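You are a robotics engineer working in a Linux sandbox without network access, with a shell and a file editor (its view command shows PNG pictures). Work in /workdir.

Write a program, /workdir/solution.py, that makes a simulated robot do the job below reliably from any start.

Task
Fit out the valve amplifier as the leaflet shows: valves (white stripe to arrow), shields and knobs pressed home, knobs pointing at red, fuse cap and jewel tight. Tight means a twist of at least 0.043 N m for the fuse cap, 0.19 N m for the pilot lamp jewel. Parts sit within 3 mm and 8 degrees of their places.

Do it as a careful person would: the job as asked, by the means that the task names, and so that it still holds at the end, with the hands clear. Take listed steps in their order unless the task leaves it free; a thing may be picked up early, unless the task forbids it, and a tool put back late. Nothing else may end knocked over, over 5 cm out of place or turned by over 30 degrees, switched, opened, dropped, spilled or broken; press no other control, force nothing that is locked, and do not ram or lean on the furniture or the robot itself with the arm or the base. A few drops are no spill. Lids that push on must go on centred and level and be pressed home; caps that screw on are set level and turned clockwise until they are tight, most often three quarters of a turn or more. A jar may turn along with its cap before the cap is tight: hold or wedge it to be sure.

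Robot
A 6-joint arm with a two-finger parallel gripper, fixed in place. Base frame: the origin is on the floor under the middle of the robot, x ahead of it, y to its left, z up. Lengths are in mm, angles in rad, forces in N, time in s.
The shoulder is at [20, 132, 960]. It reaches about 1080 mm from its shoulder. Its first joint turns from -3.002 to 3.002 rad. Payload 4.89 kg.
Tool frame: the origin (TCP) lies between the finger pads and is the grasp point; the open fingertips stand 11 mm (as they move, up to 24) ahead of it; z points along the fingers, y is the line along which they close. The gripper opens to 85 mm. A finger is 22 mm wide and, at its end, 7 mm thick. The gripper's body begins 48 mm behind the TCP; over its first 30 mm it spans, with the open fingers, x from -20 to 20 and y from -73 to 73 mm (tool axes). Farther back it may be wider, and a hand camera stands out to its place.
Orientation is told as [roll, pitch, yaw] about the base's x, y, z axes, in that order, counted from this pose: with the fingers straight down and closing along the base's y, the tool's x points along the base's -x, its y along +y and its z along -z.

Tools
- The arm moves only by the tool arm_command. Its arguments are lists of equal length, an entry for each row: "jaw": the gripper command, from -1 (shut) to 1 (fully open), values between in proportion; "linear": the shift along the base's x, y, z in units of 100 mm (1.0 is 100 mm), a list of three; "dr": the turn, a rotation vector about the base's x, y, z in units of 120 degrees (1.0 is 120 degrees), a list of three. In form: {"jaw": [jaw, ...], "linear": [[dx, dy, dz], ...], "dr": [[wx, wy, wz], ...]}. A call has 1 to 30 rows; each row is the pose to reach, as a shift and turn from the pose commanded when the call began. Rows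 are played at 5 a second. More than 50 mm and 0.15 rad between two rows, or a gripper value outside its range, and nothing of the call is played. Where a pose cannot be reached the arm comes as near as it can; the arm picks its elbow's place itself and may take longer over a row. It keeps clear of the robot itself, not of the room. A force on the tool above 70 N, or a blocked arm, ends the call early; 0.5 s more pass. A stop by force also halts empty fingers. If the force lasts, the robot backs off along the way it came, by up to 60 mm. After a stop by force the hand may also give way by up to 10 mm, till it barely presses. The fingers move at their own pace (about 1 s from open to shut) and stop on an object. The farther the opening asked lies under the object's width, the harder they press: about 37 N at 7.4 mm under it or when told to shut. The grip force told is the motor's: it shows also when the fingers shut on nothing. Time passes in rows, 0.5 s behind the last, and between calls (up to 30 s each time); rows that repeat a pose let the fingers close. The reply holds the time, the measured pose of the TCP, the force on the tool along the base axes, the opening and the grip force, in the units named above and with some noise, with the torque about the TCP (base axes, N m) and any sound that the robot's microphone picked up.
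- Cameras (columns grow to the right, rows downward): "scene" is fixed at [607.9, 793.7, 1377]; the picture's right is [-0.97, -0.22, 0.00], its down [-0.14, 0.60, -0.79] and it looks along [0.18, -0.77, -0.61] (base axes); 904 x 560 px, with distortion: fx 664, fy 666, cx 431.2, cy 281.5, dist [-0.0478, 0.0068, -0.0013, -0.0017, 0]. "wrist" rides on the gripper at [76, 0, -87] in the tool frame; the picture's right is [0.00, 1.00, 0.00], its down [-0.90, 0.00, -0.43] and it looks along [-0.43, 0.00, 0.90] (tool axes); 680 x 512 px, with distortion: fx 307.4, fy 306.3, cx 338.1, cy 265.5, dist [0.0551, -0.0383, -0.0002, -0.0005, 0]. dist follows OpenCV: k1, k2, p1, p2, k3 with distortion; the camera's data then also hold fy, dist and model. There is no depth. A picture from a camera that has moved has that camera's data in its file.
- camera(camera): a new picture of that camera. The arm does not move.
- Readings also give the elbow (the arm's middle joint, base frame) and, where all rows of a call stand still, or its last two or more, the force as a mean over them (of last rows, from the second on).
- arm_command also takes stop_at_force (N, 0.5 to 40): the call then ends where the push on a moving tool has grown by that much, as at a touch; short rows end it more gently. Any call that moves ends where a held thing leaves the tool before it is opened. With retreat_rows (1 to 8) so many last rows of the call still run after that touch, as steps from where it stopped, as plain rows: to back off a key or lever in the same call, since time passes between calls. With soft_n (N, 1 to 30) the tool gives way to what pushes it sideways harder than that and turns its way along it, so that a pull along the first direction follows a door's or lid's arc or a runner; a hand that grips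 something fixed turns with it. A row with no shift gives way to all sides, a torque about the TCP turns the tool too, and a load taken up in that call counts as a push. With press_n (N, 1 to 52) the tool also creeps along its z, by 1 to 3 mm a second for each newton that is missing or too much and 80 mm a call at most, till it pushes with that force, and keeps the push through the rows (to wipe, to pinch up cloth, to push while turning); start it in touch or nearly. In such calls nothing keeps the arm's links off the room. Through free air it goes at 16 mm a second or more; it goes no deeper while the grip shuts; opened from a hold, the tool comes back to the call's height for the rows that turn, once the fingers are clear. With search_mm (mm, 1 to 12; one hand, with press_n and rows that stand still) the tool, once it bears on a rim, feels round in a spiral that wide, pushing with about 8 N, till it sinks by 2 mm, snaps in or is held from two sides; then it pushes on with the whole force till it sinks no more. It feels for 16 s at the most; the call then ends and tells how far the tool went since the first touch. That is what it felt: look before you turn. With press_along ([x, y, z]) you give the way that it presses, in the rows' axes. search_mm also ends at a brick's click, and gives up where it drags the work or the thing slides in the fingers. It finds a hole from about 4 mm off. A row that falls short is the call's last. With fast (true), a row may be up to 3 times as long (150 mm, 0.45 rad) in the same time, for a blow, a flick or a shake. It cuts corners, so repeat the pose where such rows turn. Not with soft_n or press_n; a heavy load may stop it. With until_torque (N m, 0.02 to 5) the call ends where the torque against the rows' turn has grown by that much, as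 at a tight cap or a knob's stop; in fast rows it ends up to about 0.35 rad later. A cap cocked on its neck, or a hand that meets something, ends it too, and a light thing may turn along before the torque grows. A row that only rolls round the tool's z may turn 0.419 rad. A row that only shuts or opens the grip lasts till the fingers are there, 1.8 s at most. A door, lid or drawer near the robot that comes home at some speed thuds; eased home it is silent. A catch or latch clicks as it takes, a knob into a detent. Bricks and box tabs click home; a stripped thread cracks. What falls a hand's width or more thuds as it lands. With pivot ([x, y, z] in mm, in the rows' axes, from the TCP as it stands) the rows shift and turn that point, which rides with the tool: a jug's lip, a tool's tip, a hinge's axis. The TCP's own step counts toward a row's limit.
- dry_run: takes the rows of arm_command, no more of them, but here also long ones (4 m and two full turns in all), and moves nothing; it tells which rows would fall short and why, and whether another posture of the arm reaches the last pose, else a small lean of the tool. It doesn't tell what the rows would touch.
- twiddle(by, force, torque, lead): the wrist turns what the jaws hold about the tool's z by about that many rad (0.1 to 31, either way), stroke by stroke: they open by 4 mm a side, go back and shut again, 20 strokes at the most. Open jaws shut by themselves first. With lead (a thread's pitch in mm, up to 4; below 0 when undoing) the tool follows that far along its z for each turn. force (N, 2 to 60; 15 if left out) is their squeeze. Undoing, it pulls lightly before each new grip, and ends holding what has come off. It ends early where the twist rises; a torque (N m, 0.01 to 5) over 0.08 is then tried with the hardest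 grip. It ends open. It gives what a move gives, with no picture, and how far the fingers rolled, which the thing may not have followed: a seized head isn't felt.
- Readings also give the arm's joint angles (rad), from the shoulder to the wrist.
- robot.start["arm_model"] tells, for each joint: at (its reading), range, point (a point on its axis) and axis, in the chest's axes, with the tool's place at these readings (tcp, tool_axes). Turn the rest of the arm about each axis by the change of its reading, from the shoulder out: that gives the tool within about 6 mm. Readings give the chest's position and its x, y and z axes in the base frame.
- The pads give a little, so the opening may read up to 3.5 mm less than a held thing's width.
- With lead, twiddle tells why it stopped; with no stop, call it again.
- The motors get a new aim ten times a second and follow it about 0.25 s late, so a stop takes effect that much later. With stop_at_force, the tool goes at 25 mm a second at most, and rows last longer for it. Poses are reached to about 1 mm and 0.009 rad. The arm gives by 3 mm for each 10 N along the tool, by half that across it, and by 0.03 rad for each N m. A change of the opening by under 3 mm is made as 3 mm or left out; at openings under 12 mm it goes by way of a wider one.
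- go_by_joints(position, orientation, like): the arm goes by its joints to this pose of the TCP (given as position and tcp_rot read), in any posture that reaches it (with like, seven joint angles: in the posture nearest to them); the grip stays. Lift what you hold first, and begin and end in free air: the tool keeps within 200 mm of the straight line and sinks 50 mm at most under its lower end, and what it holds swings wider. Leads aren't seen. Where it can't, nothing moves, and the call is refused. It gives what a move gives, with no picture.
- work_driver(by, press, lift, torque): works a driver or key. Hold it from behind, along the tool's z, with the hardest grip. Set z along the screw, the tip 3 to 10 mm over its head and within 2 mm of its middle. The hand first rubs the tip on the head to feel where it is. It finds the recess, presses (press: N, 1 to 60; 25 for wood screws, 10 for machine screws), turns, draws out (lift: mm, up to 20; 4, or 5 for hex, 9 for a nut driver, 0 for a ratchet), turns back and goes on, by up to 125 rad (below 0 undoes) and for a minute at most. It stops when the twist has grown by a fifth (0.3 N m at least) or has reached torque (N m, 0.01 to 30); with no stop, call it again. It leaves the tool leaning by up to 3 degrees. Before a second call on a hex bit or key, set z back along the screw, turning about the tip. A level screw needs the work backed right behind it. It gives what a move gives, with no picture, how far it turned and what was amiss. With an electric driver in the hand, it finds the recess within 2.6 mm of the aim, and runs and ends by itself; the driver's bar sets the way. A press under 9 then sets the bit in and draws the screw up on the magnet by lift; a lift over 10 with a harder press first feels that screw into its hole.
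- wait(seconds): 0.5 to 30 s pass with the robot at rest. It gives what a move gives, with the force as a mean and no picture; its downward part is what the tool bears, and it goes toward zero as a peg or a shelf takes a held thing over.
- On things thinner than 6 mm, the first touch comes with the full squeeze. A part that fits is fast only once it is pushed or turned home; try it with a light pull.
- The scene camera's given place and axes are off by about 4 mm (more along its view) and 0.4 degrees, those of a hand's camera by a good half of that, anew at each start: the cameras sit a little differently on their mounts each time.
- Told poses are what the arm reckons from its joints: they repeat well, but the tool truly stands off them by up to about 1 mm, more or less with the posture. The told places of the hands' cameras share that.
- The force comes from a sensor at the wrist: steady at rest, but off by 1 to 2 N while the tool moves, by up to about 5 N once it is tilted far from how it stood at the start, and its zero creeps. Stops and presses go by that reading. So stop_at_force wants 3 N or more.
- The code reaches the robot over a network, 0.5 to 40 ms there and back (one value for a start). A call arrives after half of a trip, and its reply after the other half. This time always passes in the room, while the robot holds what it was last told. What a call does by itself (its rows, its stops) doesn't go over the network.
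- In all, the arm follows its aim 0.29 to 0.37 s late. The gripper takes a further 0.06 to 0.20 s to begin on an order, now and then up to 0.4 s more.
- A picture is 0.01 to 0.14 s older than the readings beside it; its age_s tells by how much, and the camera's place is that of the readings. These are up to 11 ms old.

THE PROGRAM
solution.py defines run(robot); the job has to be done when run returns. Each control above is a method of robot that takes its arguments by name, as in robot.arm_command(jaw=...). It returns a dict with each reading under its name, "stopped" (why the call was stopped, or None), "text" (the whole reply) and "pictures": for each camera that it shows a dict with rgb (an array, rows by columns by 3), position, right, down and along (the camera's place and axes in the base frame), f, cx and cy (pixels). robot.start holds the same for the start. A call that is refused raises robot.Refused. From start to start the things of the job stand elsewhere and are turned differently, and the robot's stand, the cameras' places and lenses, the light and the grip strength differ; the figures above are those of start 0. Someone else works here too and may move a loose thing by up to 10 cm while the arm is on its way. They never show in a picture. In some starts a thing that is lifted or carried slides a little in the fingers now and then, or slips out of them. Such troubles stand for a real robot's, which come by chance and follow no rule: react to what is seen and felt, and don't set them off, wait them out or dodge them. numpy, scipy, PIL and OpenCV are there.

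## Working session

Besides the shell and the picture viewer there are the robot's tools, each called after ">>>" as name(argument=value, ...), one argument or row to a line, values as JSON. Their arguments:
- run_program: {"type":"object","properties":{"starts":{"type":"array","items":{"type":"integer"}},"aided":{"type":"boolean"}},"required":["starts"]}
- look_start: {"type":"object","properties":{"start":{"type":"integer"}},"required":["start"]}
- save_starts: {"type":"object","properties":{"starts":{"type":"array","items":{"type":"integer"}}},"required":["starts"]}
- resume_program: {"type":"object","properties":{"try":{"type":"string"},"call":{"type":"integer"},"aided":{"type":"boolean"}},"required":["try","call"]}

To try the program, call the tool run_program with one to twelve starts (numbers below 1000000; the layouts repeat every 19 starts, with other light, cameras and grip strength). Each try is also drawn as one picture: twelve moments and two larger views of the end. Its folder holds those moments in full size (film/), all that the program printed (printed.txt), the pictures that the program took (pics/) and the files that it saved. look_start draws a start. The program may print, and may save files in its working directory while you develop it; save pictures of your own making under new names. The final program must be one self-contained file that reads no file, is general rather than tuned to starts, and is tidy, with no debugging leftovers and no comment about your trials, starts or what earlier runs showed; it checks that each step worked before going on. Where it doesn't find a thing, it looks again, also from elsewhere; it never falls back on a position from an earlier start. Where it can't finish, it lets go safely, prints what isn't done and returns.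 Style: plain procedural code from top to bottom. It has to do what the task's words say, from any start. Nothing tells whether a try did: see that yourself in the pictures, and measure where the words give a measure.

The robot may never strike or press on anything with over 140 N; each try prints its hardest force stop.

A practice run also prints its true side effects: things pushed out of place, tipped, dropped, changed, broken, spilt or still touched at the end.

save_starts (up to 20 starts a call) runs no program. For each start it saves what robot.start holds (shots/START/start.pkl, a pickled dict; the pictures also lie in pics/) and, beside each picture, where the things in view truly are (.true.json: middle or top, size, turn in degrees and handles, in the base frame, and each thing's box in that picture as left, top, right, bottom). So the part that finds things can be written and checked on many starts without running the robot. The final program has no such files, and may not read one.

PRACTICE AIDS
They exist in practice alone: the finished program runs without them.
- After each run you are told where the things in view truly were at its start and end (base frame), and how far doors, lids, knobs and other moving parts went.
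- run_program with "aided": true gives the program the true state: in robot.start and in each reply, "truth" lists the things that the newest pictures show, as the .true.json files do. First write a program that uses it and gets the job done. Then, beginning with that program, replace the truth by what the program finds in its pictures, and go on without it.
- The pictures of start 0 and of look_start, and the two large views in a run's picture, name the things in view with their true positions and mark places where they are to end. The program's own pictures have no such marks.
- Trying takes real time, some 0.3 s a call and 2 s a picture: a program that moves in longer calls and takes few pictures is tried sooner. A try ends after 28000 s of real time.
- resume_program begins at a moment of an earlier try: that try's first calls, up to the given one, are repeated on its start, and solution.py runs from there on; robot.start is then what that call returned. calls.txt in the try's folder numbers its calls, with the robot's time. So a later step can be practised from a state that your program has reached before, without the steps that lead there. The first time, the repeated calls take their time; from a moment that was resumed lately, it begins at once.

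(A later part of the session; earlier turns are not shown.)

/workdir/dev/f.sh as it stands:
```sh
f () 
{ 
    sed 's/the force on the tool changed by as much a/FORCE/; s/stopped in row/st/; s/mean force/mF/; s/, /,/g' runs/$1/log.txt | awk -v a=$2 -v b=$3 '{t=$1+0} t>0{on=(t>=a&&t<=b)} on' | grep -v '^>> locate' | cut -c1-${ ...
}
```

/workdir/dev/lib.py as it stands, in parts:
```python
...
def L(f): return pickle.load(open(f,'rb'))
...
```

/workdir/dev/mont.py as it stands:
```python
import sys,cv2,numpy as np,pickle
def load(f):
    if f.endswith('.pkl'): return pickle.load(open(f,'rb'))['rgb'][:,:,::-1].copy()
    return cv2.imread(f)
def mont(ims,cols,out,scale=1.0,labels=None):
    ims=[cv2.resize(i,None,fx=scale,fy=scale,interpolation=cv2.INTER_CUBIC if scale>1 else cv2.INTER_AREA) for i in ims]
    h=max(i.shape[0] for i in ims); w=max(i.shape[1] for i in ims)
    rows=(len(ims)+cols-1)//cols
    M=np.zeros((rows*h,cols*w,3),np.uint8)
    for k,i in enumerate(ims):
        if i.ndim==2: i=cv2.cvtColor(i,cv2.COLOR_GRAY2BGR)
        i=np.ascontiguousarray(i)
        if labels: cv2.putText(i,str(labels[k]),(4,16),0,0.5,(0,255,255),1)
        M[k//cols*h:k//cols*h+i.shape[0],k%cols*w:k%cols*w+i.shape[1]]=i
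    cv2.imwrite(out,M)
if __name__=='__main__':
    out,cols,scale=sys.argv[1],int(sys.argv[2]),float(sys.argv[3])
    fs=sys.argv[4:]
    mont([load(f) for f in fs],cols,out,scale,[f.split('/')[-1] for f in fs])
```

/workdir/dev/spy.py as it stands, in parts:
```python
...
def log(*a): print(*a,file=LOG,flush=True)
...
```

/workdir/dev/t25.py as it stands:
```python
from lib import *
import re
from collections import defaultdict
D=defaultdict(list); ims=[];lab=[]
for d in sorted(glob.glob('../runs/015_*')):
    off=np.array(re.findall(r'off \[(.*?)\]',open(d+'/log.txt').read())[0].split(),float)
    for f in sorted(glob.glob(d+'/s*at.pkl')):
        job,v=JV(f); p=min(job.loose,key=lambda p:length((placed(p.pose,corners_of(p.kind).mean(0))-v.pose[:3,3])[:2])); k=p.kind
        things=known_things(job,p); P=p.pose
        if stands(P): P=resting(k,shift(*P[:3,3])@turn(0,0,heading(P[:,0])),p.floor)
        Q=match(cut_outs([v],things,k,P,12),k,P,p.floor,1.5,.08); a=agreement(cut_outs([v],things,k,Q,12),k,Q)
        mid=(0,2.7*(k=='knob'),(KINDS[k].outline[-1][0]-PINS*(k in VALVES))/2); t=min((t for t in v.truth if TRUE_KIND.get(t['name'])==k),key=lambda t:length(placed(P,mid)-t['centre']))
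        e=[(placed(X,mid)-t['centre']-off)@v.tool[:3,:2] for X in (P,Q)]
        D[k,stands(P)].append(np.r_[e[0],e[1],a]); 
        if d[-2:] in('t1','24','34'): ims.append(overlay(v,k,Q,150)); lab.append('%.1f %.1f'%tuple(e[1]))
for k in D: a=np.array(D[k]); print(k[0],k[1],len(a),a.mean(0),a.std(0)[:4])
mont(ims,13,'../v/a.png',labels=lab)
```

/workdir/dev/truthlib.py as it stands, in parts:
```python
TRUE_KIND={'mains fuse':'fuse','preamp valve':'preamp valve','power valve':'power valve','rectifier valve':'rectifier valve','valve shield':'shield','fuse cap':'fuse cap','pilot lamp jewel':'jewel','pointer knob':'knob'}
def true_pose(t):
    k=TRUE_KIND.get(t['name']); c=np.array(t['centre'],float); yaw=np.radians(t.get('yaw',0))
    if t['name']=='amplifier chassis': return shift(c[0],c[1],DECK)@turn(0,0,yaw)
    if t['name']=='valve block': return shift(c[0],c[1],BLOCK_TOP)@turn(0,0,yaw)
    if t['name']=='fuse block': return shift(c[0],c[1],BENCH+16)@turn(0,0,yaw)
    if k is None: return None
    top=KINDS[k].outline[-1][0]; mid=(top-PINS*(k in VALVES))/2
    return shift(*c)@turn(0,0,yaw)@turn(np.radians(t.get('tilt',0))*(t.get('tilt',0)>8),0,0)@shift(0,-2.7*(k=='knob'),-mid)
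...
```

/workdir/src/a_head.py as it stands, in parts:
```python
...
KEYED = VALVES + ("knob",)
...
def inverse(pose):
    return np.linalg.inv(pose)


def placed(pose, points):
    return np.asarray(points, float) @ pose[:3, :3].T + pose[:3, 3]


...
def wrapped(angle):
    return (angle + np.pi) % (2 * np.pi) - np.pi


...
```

```bash
cd /workdir && . dev/f.sh; for s in 30 35 36; do echo "== $s"; cat runs/014_start$s/printed.txt | cut -c1-700; done; grep -n "=====" runs/014_start23/log.txt | head -3; f 014_start23 50 125 200
```

```text
== 30
pull 112; aside pre ; aside pow ; aside kno ; aside kno ; aside kno ; aside kno ; survey 263.0 ; aside pre ; nostripe 386.7; survey 421.2 ; inhand preamp valve [-3.7 -1.4 -0.1  1.  -0.2] 466.8; aside pow ; inhand rectifier valve [-4.4 -1.7  0.1  1.   1.8] 671.4; FAILED rectifier valve 709.2; inhand rectifier valve [-3.2 -1.9 -0.6 -1.  -0.1] 734.2; FAILED rectifier valve 772.1; inhand rectifier valve [-3.2 -1.4  0.2 -1.1 -0.2] 795.9; FAILED knob 1141.7; 1265.5 move<push_chassis_back stopped in row 5: the held thing left the tool; the commanded pose is now the measured one | cpu 85
== 35
Not done: part 6 of 13, a power valve.
Not done: part 7 of 13, a rectifier valve.
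Not done: part 8 of 13, a fuse.
Not done: part 9 of 13, a fuse cap.
Not done: part 10 of 13, a jewel.
Not done: part 11 of 13, a knob.
Not done: part 12 of 13, a knob.
Not done: part 13 of 13, a knob.
gone shield [21.8 88.   0.   0.   0. ] 134.6; FAILED shield 134.6; survey 169.9 ; aside pow ; gone power valve [  -9.7  -46.2  -20.5 -105.1  116. ] 330.4; nostripe 330.4; survey 365.5 ; misplaced power valve [750.  118.2 760. ] t0 err [  2.7 -12.9 -20.5  29.  116. ]; gone power valve [  2.7 -12.9 -20.5 -65.  116. ] 386.2; nostripe 386.2; survey 421.9 ; misplaced power valve [746.2 133.9 776.1] t91 err [-0.3 -0.  -6.5 -0.  24.9]; aside pow ; gone power valve [ 40.    2.5 -20.5 120.  116. ] 480.3; nostripe 480.3; survey 514.0 ; misplaced power valve [839.1 155.2 754.4] t68 err [-9.1 -1.5  3.4 -0.  48.3]; aside pow ; gone power valve [ 77.8 -31.8 -34.5  76.   91. ] 560.2; nostripe 560.2; survey
== 36
Not done: part 6 of 13, a power valve.
Not done: part 7 of 13, a rectifier valve.
Not done: part 8 of 13, a fuse.
Not done: part 9 of 13, a fuse cap.
Not done: part 10 of 13, a jewel.
Not done: part 11 of 13, a knob.
Not done: part 12 of 13, a knob.
Not done: part 13 of 13, a knob.
aside pow ; gone power valve [-1.2 -1.9 -0.5 -0.   1.9] 295.7; aside pow DOUBT; survey 330.8 ; gone power valve [-1.2 -0.  -0.5 -0.   1.9] 348.7; aside pow DOUBT; survey 384.9 ; gone power valve [-1.7  0.2 -0.5 -0.   1.9] 403.4; aside pow DOUBT; survey 438.5 ; gone power valve [-0.9 -0.2 -0.5 -0.   1.9] 458.0; aside pow DOUBT; survey 493.1 ; gone power valve [-1.2  0.1 -0.5 -0.   1.9] 512.4; aside pow DOUBT; survey 547.1 ; gone power valve [-1.4 -0.2 -0.5 -0.   1.9] 566.4; aside pow DOUBT; survey 601.4 ; gone power valve [-1.2 -0.  -0.5 -0.   1.9] 623.2; aside pow DOUBT; survey 658.2 ; gone power valve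 [-1.5  0.2 -0.5 -0.   1.9] 679.4; aside pow DOUBT; survey 714.4 ; gone power valve [-0.6  
43:===== preamp valve (-145, 0, 4)
70:===== preamp valve (-75, 0, 4)
109:===== shield (-145, 0, 1)
66.2 travel<find_stripe 29  [635.9,216.9,879.5] e [0.1,-0.1,0.0] 0.003 F [0.9,-0.2,-0.1] Tz 0.01 op 70.4 
PIC 12 close
>> look_closely 0.1s (True,'preamp valve [661.5 200.3 760.1] t1 err [-1.   0.2  0.4 -2.3 -1.1]')
>> find_stripe 0.1s (True,'preamp valve [661.5 200.3 760.1] t1 err [-1.   0.2  0.4  0.6 -1.1]')
69.5 travel<take 10  [661.0,201.0,849.0] e [-0.1,-0.1,-0.1] 0.003 F [0.7,-0.3,-0.4] Tz 0.02 op 42.4 
PIC 13 close
>> look_closely 0.1s (True,'preamp valve [661.5 200.3 760.1] t1 err [-1.   0.2  0.4  0.6 -1.1]')
70.6 move<take 2  [661.1,201.0,844.2] e [-0.0,-0.1,0.1] 0.003 F [0.6,-1.1,-0.4] Tz 0.02 op 42.4 
73.0 take<fit 6 {'stop_at_force': 8} [661.2,200.9,804.4] e [0.2,-0.1,0.3] 0.004 F [0.9,-0.4,-0.8] Tz 0.02 op 42.4 
74.4 set_fingers<take 1  [661.1,200.8,804.5] e [0.1,-0.2,0.4] 0.004 F [0.7,-0.2,-0.6] Tz 0.02 op 28.0 
75.9 move<take 4  [661.1,200.9,826.7] e [0.1,-0.1,0.6] 0.004 F [0.0,-0.5,-0.8] Tz -0.01 op 28.0 
79.3 travel<carry 14  [802.0,373.1,869.7] e [0.2,0.5,-0.3] 0.003 F [0.5,-0.1,-0.4] Tz 0.01 op 28.0 
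PIC 14 held
INHAND [-0.8 -0.3 -0.2  0.2  0.9]
80.5 move<feel_into 2  [801.9,372.7,867.9] e [-0.0,-0.2,-0.1] 0.003 F [1.0,0.0,-0.8] Tz 0.01 op 28.0 
82.2 move<feel_into 8 {'stop_at_force': 5} [802.4,372.1,855.0] e [0.5,-0.8,13.0] 0.003 F [1.3,-0.6,0.3] Tz 0.03 op 28.0 st 6: FORCEs was asked; the commanded pose now lies on the ro
84.5 press<feel_into 8 {'press_n': 8} [802.5,372.4,855.0] e [0.1,0.3,0.0] 0.004 F [0.2,-2.9,7.5] Tz 0.02 op 28.0 
89.1 press<feel_into 6 {'press_n': 10,'search_mm': 3} [803.0,372.4,849.4] e [0.5,0.0,-5.6] 0.015 F [0.7,-0.8,1.2] Tz 0.01 op 28.0 the tool went since the first touch: [0.3,-0.3,-5.5] | st 6: it sank a
90.5 press<feel_into 4 {'press_n': 1} [803.0,372.3,849.4] e [0.0,-0.1,0.0] 0.0 F [0.6,-0.6,2.5] Tz 0.02 op 28.0 
93.9 press<press_home 14 {'press_n': 27} [802.7,372.3,844.2] e [-0.3,0.0,-5.2] 0.005 F [-6.0,-2.4,27.0] Tz 0.0 op 28.0 heard: snap
95.8 press<press_home 6 {'press_n': 1} [802.8,372.3,844.2] e [0.1,0.0,0.0] 0.003 F [0.1,-0.6,-0.3] Tz 0.01 op 28.0 
96.8 set_fingers<let_go 1  [802.7,372.2,843.7] e [-0.1,-0.1,-0.5] 0.0 F [0.5,-0.4,-0.3] Tz 0.02 op 37.1 
98.0 let_go<fit 3  [802.6,372.1,886.1] e [-0.2,-0.1,-0.6] 0.0 F [0.6,-0.1,-1.1] Tz -0.02 op 37.1 
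>> fit 0.3s (True,'cost 0.3 tilt 0')
>> carry_out 0.8s True
===== preamp valve (-75,0,4)
106.0 travel<find_stripe 30  [689.0,371.1,880.1] e [-0.1,0.0,-0.3] 0.005 F [1.0,-1.1,0.2] Tz 0.01 op 70.4 
PIC 15 close
>> look_closely 0.1s (True,'preamp valve [660.4 379.8 760.1] t1 err [  -0.     0.7    0.4 -135.4   -1. ]')
117.0 travel<find_stripe 45  [677.3,403.9,880.5] e [-0.6,-0.3,0.7] 0.004 F [0.9,-0.4,-0.8] Tz 0.01 op 70.4 
PIC 16 close
>> look_closely 0.1s (True,'preamp valve [660.6 380.  760.1] t1 err [ -0.2   0.5   0.4 150.6  -1. ]')
```

```bash
cd /workdir && . dev/f.sh; f 014_start30 668 712 190;  f 014_start30 1108 1142 190; sed -n '/===== shield/,/carry_out/p' runs/014_start23/log.txt | head -19 | tail -9| cut -c1-190;  sed -n '/===== knob/,/carry_out/p' runs/014_start23/log.txt | head -19 | tail -10| cut -c1-190
```

```text
671.4 travel<carry 36  [828.5,477.9,882.2] e [-0.4,0.1,-0.3] 0.004 F [-0.4,0.0,-0.2] Tz 0.0 op 38.4 
PIC 64 held
INHAND [-4.4 -1.7  0.1  1.   1.8]
NOTE inhand rectifier valve [-4.4 -1.7  0.1  1.   1.8] 671.4
672.5 move<feel_into 2  [828.7,477.9,880.2] e [-0.3,0.2,-0.3] 0.004 F [-0.6,0.1,-0.4] Tz -0.01 op 38.4 
674.1 move<feel_into 8 {'stop_at_force': 5} [828.5,477.7,870.0] e [-0.5,-0.0,15.5] 0.004 F [-0.1,0.4,0.5] Tz -0.01 op 38.4 st 6: FORCEs was asked; the commanded pose now lies on the ro
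676.4 press<feel_into 8 {'press_n': 8} [828.6,477.8,870.0] e [0.1,0.1,0.0] 0.002 F [-0.8,0.0,7.1] Tz 0.0 op 38.4 
693.2 press<feel_into 6 {'press_n': 10,'search_mm': 3} [824.9,477.5,870.0] e [-3.7,-0.3,0.0] 0.021 F [2.7,-2.1,7.4] Tz 0.0 op 38.4 the tool went since the first touch: [-3.5,-0.2,-0.2]
694.6 press<feel_into 4 {'press_n': 1} [823.9,478.7,869.9] e [-1.0,1.2,-0.1] 0.022 F [0.0,0.4,0.3] Tz -0.02 op 38.4 
703.1 travel<carry 35  [679.7,153.0,843.6] e [0.2,0.0,0.1] 0.006 F [0.0,-0.1,-0.1] Tz 0.0 op 38.4 
704.1 move<feel_into 2  [679.7,153.1,841.5] e [0.2,0.1,-0.0] 0.006 F [0.2,0.0,0.0] Tz 0.01 op 38.4 
706.4 move<feel_into 8 {'stop_at_force': 5} [679.9,153.6,816.8] e [0.4,0.6,1.3] 0.006 F [0.4,0.1,1.0] Tz 0.0 op 38.4 st 8: FORCEs was asked; the commanded pose now lies on the ro
707.6 set_fingers<let_go 1  [679.9,153.6,816.8] e [0.0,0.0,0.0] 0.0 F [0.3,-0.2,0.3] Tz 0.0 op 47.5 
709.2 let_go<put_down 5  [679.7,153.3,879.7] e [-0.2,-0.2,-0.1] 0.001 F [-0.1,0.3,-0.2] Tz -0.01 op 47.5 
NOTE FAILED rectifier valve 709.2
>> fit 0.7s (None,'cost 8.7 tilt 5')
1108.2 move<bears_twist 2  [879.6,404.8,825.0] e [-0.1,0.0,0.0] 0.022 F [0.3,0.6,0.0] Tz 0.3 op 19.2 
1109.4 set_fingers<let_go 1  [879.7,404.8,825.0] e [0.1,0.0,0.0] 0.009 F [-0.6,0.3,0.0] Tz 0.0 op 28.8 
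1110.5 let_go<fit 2  [879.5,404.6,848.4] e [-0.1,-0.1,-0.1] 0.009 F [-0.6,0.6,0.0] Tz -0.03 op 28.8 
>> fit 0.7s (True,'cost 0.9 tilt 5')
>> carry_out 0.8s True
===== knob (-140,-60,4)
1115.3 travel<take 19  [618.6,306.6,813.3] e [-0.1,-0.3,-0.2] 0.009 F [-0.2,0.8,0.4] Tz 0.02 op 28.8 
PIC 77 close
>> look_closely 0.1s (True,'knob [618.4 306.9 740. ] t0 err [-0.1 -0.4  0.  -0.6  0. ]')
1116.4 move<take 2  [619.1,306.7,808.6] e [0.7,-0.2,0.1] 0.012 F [-0.2,0.4,0.4] Tz -0.01 op 28.8 
1118.8 take<fit 6 {'stop_at_force': 8} [617.7,306.6,768.2] e [-0.7,-0.3,-0.3] 0.004 F [-0.6,0.1,0.6] Tz 0.01 op 28.8 
1120.0 set_fingers<take 1  [617.7,306.6,768.3] e [-0.7,-0.3,-0.2] 0.004 F [-0.6,0.3,1.0] Tz -0.02 op 13.9 
1121.4 move<take 4  [617.4,306.8,790.2] e [-1.0,-0.1,-0.3] 0.003 F [-0.4,0.3,-0.4] Tz -0.02 op 13.9 
1126.2 travel<carry 20  [865.5,199.6,845.7] e [0.2,0.3,0.2] 0.003 F [-0.3,0.5,0.5] Tz 0.0 op 13.9 
PIC 78 held
INHAND [ 0.8 -1.2 -0.2 -0.2  0. ]
1127.3 move<feel_into 2  [865.6,199.5,843.7] e [0.3,0.5,0.2] 0.003 F [-0.6,0.6,0.1] Tz 0.0 op 13.9 
1128.8 move<feel_into 6 {'stop_at_force': 5} [865.6,199.4,836.9] e [0.3,0.4,10.4] 0.003 F [-0.5,0.2,0.8] Tz -0.02 op 13.9 st 5: FORCEs was asked; the commanded pose now lies on the ro
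1131.0 press<feel_into 8 {'press_n': 8} [864.7,199.3,835.3] e [-0.9,-0.1,-1.6] 0.005 F [-5.9,0.9,7.6] Tz -0.02 op 13.9 
1132.4 press<feel_into 4 {'press_n': 1} [865.1,199.2,836.0] e [0.4,-0.1,0.7] 0.001 F [-3.2,1.2,1.0] Tz -0.01 op 13.9 
1136.8 travel<carry 18  [705.1,41.5,786.3] e [0.5,-0.4,-0.2] 0.003 F [-0.5,0.5,0.4] Tz 0.0 op 13.9 
1137.8 move<feel_into 2  [705.0,41.7,784.3] e [0.4,-0.2,-0.2] 0.003 F [-0.4,0.4,0.1] Tz 0.0 op 13.9 
1139.7 move<feel_into 6 {'stop_at_force': 5} [705.1,41.7,768.5] e [0.5,-0.2,1.0] 0.003 F [-0.3,0.6,0.2] Tz 0.01 op 13.9 st 6: FORCEs was asked; the commanded pose now lies on the ro
1140.7 set_fingers<let_go 1  [705.0,41.7,768.5] e [-0.1,0.0,0.0] 0.0 F [-0.5,0.3,0.1] Tz 0.01 op 24.0 
1141.7 let_go<put_down 2  [705.0,41.7,788.1] e [-0.1,0.0,0.1] 0.0 F [-0.7,0.4,0.1] Tz -0.02 op 24.0 
NOTE FAILED knob 1141.7
>> fit 0.6s (None,'cost 0.5 tilt 0')
INHAND [ 0.9  0.7 -0.9 -0.   0.8]
>> locate_chassis 0.1s 4
181.2 move<feel_into 2  [801.6, 372.9, 907.8] e [-0.5, -0.1, -0.5] 0.009 F [0.9, -0.8, -0.6] Tz 0.01 op 40.3 
185.1 move<feel_into 17 {'stop_at_force': 5} [801.4, 372.4, 848.2] e [-0.7, -0.6, 2.9] 0.009 F [0.6, -0.7, 0.3] Tz 0.02 op 40.3 stopped in row 17: the force on the tool changed by as much as
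188.6 press<press_home 14 {'press_n': 25} [801.9, 372.0, 845.9] e [0.5, -0.4, -2.3] 0.008 F [-6.8, -3.5, 25.0] Tz -0.02 op 40.0 heard: snap
190.4 press<press_home 6 {'press_n': 1} [801.9, 372.0, 845.9] e [0.0, 0.0, 0.0] 0.004 F [0.1, -3.3, 0.3] Tz 0.0 op 40.0 
191.6 set_fingers<let_go 1  [801.6, 372.2, 844.9] e [-0.3, 0.2, -1.0] 0.005 F [0.2, -1.1, -0.4] Tz 0.01 op 48.8 
193.1 let_go<fit 4  [801.5, 372.3, 891.1] e [-0.1, -0.0, 0.2] 0.0 F [0.2, -0.5, -1.2] Tz -0.01 op 48.8 
>> fit 0.3s (True, 'cost 0.5 tilt 0')
PIC 42 held
INHAND [ 0.8  0.3  0.8 -1.8 -0.3]
>> locate_chassis 0.1s 3
598.0 move<feel_into 2  [741.9, 364.5, 843.5] e [-0.2, -0.2, 0.0] 0.006 F [0.0, -0.9, -1.2] Tz 0.01 op 14.4 
599.8 move<feel_into 6 {'stop_at_force': 5} [741.7, 364.3, 828.3] e [-0.4, -0.4, 1.8] 0.004 F [0.9, -0.9, -0.3] Tz 0.02 op 14.4 stopped in row 6: the force on the tool changed by as much as 
603.3 press<press_home 14 {'press_n': 22} [741.3, 364.4, 827.0] e [-0.4, 0.1, -1.3] 0.003 F [-5.5, -3.0, 21.7] Tz 0.02 op 14.4 heard: snap
605.1 press<press_home 6 {'press_n': 1} [741.3, 364.4, 826.9] e [0.0, 0.0, -0.1] 0.002 F [-0.7, -1.0, 1.6] Tz 0.01 op 14.1 
606.1 set_fingers<let_go 1  [741.5, 364.2, 825.7] e [0.2, -0.2, -1.2] 0.0 F [0.3, -0.6, -0.9] Tz 0.01 op 23.7 
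607.2 let_go<fit 2  [741.5, 363.9, 845.6] e [0.0, -0.3, 0.4] 0.0 F [0.0, -0.4, -1.4] Tz 0.01 op 23.7 
>> fit 0.3s (True, 'cost 0.6 tilt 0')
```

```bash
cd /workdir && sed -n '/===== fuse (/,/===== knob/p' runs/014_start23/log.txt | sed 's/the force on the tool changed by as much a/FORCE/; s/stopped in row/st/; s/, /,/g' | grep -v "take\|PIC\|>>" | cut -c1-170 | head -64
```

```text
===== fuse (135,-60,-1)
356.6 travel<carry 13  [756.5,90.5,864.9] e [0.3,0.3,0.9] 0.004 F [0.2,-0.7,-0.5] Tz 0.01 op 6.4 
INHAND [ 0.6  0.3  0.1  0.  -0.2]
357.7 move<feel_into 2  [756.5,89.7,862.7] e [0.4,-0.1,-0.2] 0.004 F [0.6,-0.2,-0.6] Tz 0.0 op 6.4 
359.3 move<feel_into 8 {'stop_at_force': 5} [755.9,89.8,851.6] e [-0.2,-0.0,13.6] 0.004 F [0.1,-0.2,-0.9] Tz 0.0 op 6.4 st 5: FORCEs was asked; the commanded pose now lie
361.6 press<feel_into 8 {'press_n': 8} [755.6,89.7,831.6] e [-0.3,-0.1,-20.0] 0.001 F [-3.6,-0.2,11.9] Tz 0.01 op 6.4 
363.0 press<feel_into 4 {'press_n': 1} [755.7,89.7,831.6] e [0.1,0.0,0.0] 0.001 F [-0.5,-0.4,1.9] Tz 0.02 op 6.4 
364.0 set_fingers<let_go 1  [755.6,89.7,831.5] e [-0.1,0.0,-0.1] 0.0 F [-0.1,-0.4,-0.6] Tz 0.01 op 16.0 
365.1 let_go<fit 2  [755.8,89.9,850.2] e [0.1,0.2,-0.4] 0.001 F [0.3,-0.6,-0.8] Tz -0.02 op 16.0 
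===== fuse cap (135,-60,13)
378.1 travel<carry 13  [756.5,90.6,851.8] e [0.4,0.8,-0.7] 0.005 F [-0.2,-0.2,-0.5] Tz 0.03 op 19.2 
INHAND [-0.2  0.1  0.7 -0.  -0.3]
379.2 move<feel_into 2  [756.5,89.7,849.9] e [0.2,-0.0,0.1] 0.003 F [0.0,-0.2,-0.5] Tz 0.01 op 19.2 
381.1 move<feel_into 6 {'stop_at_force': 5} [756.0,89.9,836.7] e [-0.3,0.2,3.2] 0.002 F [0.2,-0.6,-0.2] Tz 0.02 op 19.2 st 6: FORCEs was asked; the commanded pose now lie
383.1 screw_tight<fit 7 {'until_torque': 0.123} [756.4,90.6,836.5] e [0.2,0.5,-0.2] 0.005 F [-0.3,2.2,-1.2] Tz 0.01 op 18.9 
388.6 screw_tight<fit 19  [757.0,89.1,836.8] e [1.0,-0.5,0.1] 0.005 F [0.4,-0.9,-0.2] Tz 0.02 op 19.2 
392.5 screw_tight<fit 16 {'until_torque': 0.123} [756.6,90.5,836.6] e [0.4,0.4,-0.0] 0.01 F [3.2,-1.5,-0.7] Tz 0.02 op 19.2 
397.8 screw_tight<fit 19  [756.0,88.7,836.3] e [0.0,-0.9,-0.3] 0.013 F [3.2,-3.4,-1.1] Tz 0.03 op 19.2 
398.7 screw_tight<fit 16 {'until_torque': 0.123} [756.1,88.7,836.4] e [-0.1,-1.4,0.0] 1.499 F [0.5,-0.6,-1.3] Tz -0.01 op 19.2 st 3: the torque grew by the amount asked; 
399.8 move<bears_twist 2  [756.1,88.7,836.3] e [0.0,-0.0,-0.1] 0.001 F [0.0,-0.9,-1.6] Tz 0.02 op 19.2 
400.8 move<bears_twist 2  [756.1,88.7,836.3] e [0.1,-0.0,-0.1] 0.003 F [-0.5,-0.4,-0.7] Tz 0.01 op 19.2 
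401.8 move<bears_twist 2  [756.0,88.7,836.2] e [-0.0,-0.0,-0.2] 0.003 F [0.0,-0.8,-0.7] Tz 0.02 op 19.2 
404.6 screw_tight<fit 5  [756.8,88.9,836.5] e [0.8,-0.7,0.1] 0.004 F [1.8,-2.8,-1.0] Tz -0.01 op 18.9 
408.4 screw_tight<fit 16 {'until_torque': 0.123} [756.5,90.3,836.3] e [0.3,0.2,-0.1] 0.005 F [4.6,-2.4,-1.2] Tz 0.01 op 18.9 
414.4 screw_tight<fit 19  [756.7,89.0,837.3] e [0.7,-0.6,0.9] 0.004 F [4.5,-4.3,-0.6] Tz 0.0 op 18.9 
418.3 screw_tight<fit 16 {'until_torque': 0.123} [756.3,90.4,836.8] e [0.1,0.3,0.7] 0.005 F [3.9,-2.2,-0.9] Tz 0.02 op 18.9 
424.3 screw_tight<fit 19  [756.6,88.9,837.0] e [0.6,-0.7,0.9] 0.003 F [6.1,-4.7,-1.1] Tz 0.0 op 18.9 
428.1 screw_tight<fit 16 {'until_torque': 0.123} [756.5,90.5,836.6] e [0.3,0.4,0.7] 0.003 F [3.8,-2.3,-1.0] Tz 0.02 op 18.9 
434.1 screw_tight<fit 19  [756.6,89.2,836.7] e [0.6,-0.4,0.8] 0.002 F [3.7,-5.0,-0.9] Tz 0.01 op 18.9 
437.9 screw_tight<fit 16 {'until_torque': 0.123} [756.4,90.4,836.5] e [0.2,0.3,0.9] 0.006 F [4.8,-2.8,-1.1] Tz 0.01 op 18.9 
443.9 screw_tight<fit 19  [756.6,88.7,835.9] e [0.6,-0.9,0.3] 0.002 F [2.9,-4.4,-0.5] Tz 0.01 op 18.9 
447.7 screw_tight<fit 16 {'until_torque': 0.123} [756.5,90.4,835.5] e [0.3,0.3,0.1] 0.007 F [4.6,-5.0,-0.6] Tz 0.01 op 18.9 
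453.7 screw_tight<fit 19  [756.4,88.8,835.9] e [0.4,-0.8,0.5] 0.001 F [4.5,-6.0,-0.6] Tz -0.01 op 18.9 
457.6 screw_tight<fit 16 {'until_torque': 0.123} [756.2,90.8,835.7] e [0.0,0.7,0.5] 0.008 F [4.6,-2.8,-1.6] Tz 0.01 op 18.9 
463.6 screw_tight<fit 19  [756.6,89.3,835.6] e [0.6,-0.3,0.4] 0.002 F [4.6,-5.5,-1.5] Tz 0.01 op 18.9 
466.3 screw_tight<fit 16 {'until_torque': 0.123} [755.5,89.9,835.5] e [-0.7,-0.2,0.6] 0.656 F [0.4,-0.9,-1.5] Tz -0.06 op 19.2 st 11: the torque grew by the amount asked;
467.4 move<bears_twist 2  [755.5,89.9,835.5] e [-0.0,-0.0,0.0] 0.001 F [0.1,-0.1,-1.0] Tz 0.09 op 18.9 
468.4 move<bears_twist 2  [755.5,89.9,835.4] e [-0.0,-0.0,-0.1] 0.008 F [0.2,-0.7,-1.4] Tz 0.21 op 18.9 
469.4 set_fingers<let_go 1  [755.5,89.9,835.4] e [-0.0,-0.0,-0.1] 0.001 F [0.2,-0.6,-1.3] Tz -0.01 op 28.0 
470.5 let_go<fit 2  [755.9,89.8,857.2] e [0.4,-0.2,0.2] 0.001 F [0.2,-0.4,-1.6] Tz -0.01 op 28.0 
===== jewel (65,-60,3)
483.9 travel<carry 15  [753.2,160.0,840.0] e [0.4,0.4,0.5] 0.002 F [0.7,-0.9,-1.2] Tz 0.01 op 19.5 
INHAND [ 1.   0.8 -0.   0.  -0.1]
485.1 move<feel_into 2  [753.2,160.0,837.8] e [0.6,0.1,0.3] 0.002 F [0.5,-0.4,-1.5] Tz 0.01 op 19.5 
486.6 move<feel_into 5 {'stop_at_force': 5} [752.3,159.7,826.8] e [-0.3,-0.2,4.3] 0.003 F [-2.5,-1.8,-0.9] Tz 0.02 op 19.5 st 5: FORCEs was asked; the commanded pose now 
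488.8 screw_tight<fit 8 {'until_torque': 0.27} [753.0,159.8,829.1] e [0.7,-0.2,2.3] 0.004 F [0.1,-0.6,-1.2] Tz 0.0 op 19.5 
494.8 screw_tight<fit 20  [753.6,159.5,826.9] e [1.0,0.0,0.1] 0.003 F [3.2,-1.6,-1.2] Tz -0.01 op 19.5 
498.8 screw_tight<fit 17 {'until_torque': 0.27} [753.0,160.1,826.7] e [0.7,0.1,0.0] 0.008 F [5.8,0.0,0.4] Tz 0.01 op 19.2 
504.9 screw_tight<fit 20  [753.3,158.9,826.1] e [0.7,-0.6,-0.6] 0.002 F [4.5,-3.2,-1.0] Tz -0.03 op 19.2 
508.9 screw_tight<fit 17 {'until_torque': 0.27} [752.9,160.0,825.8] e [0.6,0.0,-0.6] 0.009 F [7.6,-2.5,-1.3] Tz 0.01 op 19.2 
515.2 screw_tight<fit 20  [752.7,158.5,826.3] e [0.1,-1.0,-0.1] 0.005 F [5.8,-3.4,-1.1] Tz -0.02 op 19.2 
519.3 screw_tight<fit 17 {'until_torque': 0.27} [752.4,160.3,826.1] e [0.1,0.3,-0.1] 0.006 F [7.2,-0.6,-0.9] Tz 0.02 op 19.2 
525.5 screw_tight<fit 20  [753.4,159.1,826.3] e [0.8,-0.4,0.1] 0.005 F [6.5,-3.9,-1.3] Tz -0.01 op 19.2 
529.6 screw_tight<fit 17 {'until_torque': 0.27} [753.1,160.1,826.0] e [0.8,0.1,0.1] 0.005 F [7.1,-2.2,-1.6] Tz 0.03 op 19.2 
535.6 screw_tight<fit 20  [752.9,158.5,826.1] e [0.3,-1.0,0.2] 0.003 F [6.5,-3.4,-1.1] Tz -0.01 op 19.2 
539.8 screw_tight<fit 17 {'until_torque': 0.27} [752.6,160.6,825.6] e [0.3,0.6,-0.1] 0.005 F [7.6,-3.0,-1.4] Tz 0.02 op 19.2 
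545.8 screw_tight<fit 20  [753.0,159.0,825.9] e [0.4,-0.5,0.2] 0.009 F [5.6,-3.7,-1.3] Tz -0.02 op 19.2 
549.8 screw_tight<fit 17 {'until_torque': 0.27} [752.7,160.1,825.6] e [0.4,0.1,0.2] 0.009 F [6.1,-2.0,-0.3] Tz 0.02 op 19.2 
556.1 screw_tight<fit 20  [752.9,158.6,825.4] e [0.3,-0.9,-0.0] 0.005 F [6.4,-3.4,-1.5] Tz -0.02 op 19.2 
560.1 screw_tight<fit 17 {'until_torque': 0.27} [752.7,160.2,825.1] e [0.4,0.2,-0.1] 0.005 F [7.3,-1.7,-1.5] Tz 0.01 op 19.2 
566.5 screw_tight<fit 20  [752.8,158.8,825.1] e [0.2,-0.7,-0.1] 0.007 F [5.3,-3.6,-1.1] Tz -0.03 op 19.2 
570.5 screw_tight<fit 17 {'until_torque': 0.27} [752.0,160.5,824.9] e [-0.3,0.5,-0.0] 0.008 F [7.1,-1.3,-0.9] Tz 0.27 op 19.2 
576.9 screw_tight<fit 20  [753.5,159.5,824.7] e [0.9,0.0,-0.2] 0.004 F [6.9,-1.9,-1.0] Tz 0.02 op 19.2 
578.1 screw_tight<fit 17 {'until_torque': 0.27} [753.4,159.3,824.6] e [1.1,-0.7,-0.2] 1.522 F [1.0,-0.9,-1.3] Tz -0.33 op 19.2 st 4: the torque grew by the amount asked; 
```

```bash
cd /workdir/dev && export OMP_NUM_THREADS=1 && cat > t27.py <<'E'
from lib import *
import re
# final yaw errors of the keyed parts, against in-hand yaw errors
for d in sorted(glob.glob('../runs/'+sys.argv[1]+'*')):
    T={}
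    for f in sorted(glob.glob(d+'/s*.pkl')):
        for t in L(f)['truth'] or []:
            if t['name']=='amplifier chassis': C=t
            elif TRUE_KIND.get(t['name']) in KEYED and abs(t['centre'][2]-{'pre':821,'pow':830,'rec':837,'poi':807}[t['name'][:3]])<1.5:
                x=placed(inverse(true_pose(C)),t['centre']); 
                if min(abs(x[1]),abs(x[1]+57))<5: T[t['name'][:3]=='poi',round((x[0]+5)/65)]=int(np.degrees(wrapped(np.radians(t['yaw']-C['yaw']))).round())
    H=[float(m.split()[3]) for m in re.findall(r'INHAND \[(.*?)\]',open(d+'/log.txt').read())]
    print(d[-7:],[T[k] for k in sorted(T)],[h for h in H if h])
E
python t27.py 014; python t25.py
```

```text
start23 [0, -1, 0, 3, 4, -2, 0] [0.2, -1.3, -0.4, 3.2, 4.2, -1.8, 0.2, 1.0]
start24 [0, 0, -1] [-0.4, 0.1, -1.5]
start26 [1, 1, 4, 3, 1] [0.9, 1.6, 2.9, 1.7, 0.6]
start27 [0, 0, 1, 4, 1, -2, 2] [-0.2, -0.6, 1.9, 3.0, 0.9, -2.1, 1.8, 1.0]
start30 [0, 1, 1, 2, -1, 0, 0] [-0.5, 1.0, 1.2, 2.1, 1.0, -1.0, -1.1, -0.2, -0.2, 0.1, 1.9]
start32 [0, -1, 2, 0, 3, -2, -1] [0.1, -0.6, 1.9, 0.3, 3.4, -1.4, -0.9]
start33 [1, -7, 1] [0.6, -6.6, -2.6, 0.7]
start34 [-1, 1, 0, -1, 1, -1, -1] [0.5, 0.2, 0.4, -0.4, 1.5, -1.0, -0.8, 1.3]
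start35 [0, -2, 1] [-0.2, -2.0, 0.7]
start36 [-1, -1, 1] [0.7, -0.3, 1.2]
start37 [1, 0, 0] [2.3, -0.1, 0.1]
start47 [1, -2, -1, 1, 0, -1, 0] [0.8, -1.5, -1.3, 1.0, 0.5, -1.7, -0.2, 0.2]
shield True 8 [ 0.48  0.95 -0.05  0.81  0.89  0.81  0.98] [0.3  0.76 0.54 0.51]
jewel True 4 [-0.13  0.16  0.35  0.31  0.84  0.88  0.96] [0.62 0.62 0.47 0.42]
fuse cap True 4 [-0.03  0.31 -0.18  0.37  0.92  0.78  0.96] [0.64 0.52 0.47 0.56]
preamp valve True 8 [-0.33  0.36 -0.29  0.05  0.    0.78  0.96] [0.55 0.36 0.43 0.76]
power valve True 5 [-0.86  0.23 -0.46  0.46  0.    0.88  0.97] [0.5  0.54 0.41 0.24]
fuse True 4 [-0.16  0.17 -0.04  0.07  0.7   0.53  0.91] [0.71 0.56 0.49 0.47]
rectifier valve True 4 [-0.36  0.24 -1.44 -0.85  0.    0.95  0.43] [0.38 0.34 1.19 0.65]
knob True 12 [-0.15 -0.01 -0.05  0.2   0.98  0.97  0.95] [0.48 0.42 0.47 0.43]
power valve False 3 [ 0.16 -0.16 -0.07 -0.61  0.72  0.74  0.82] [0.35 1.81 0.71 0.91]
```

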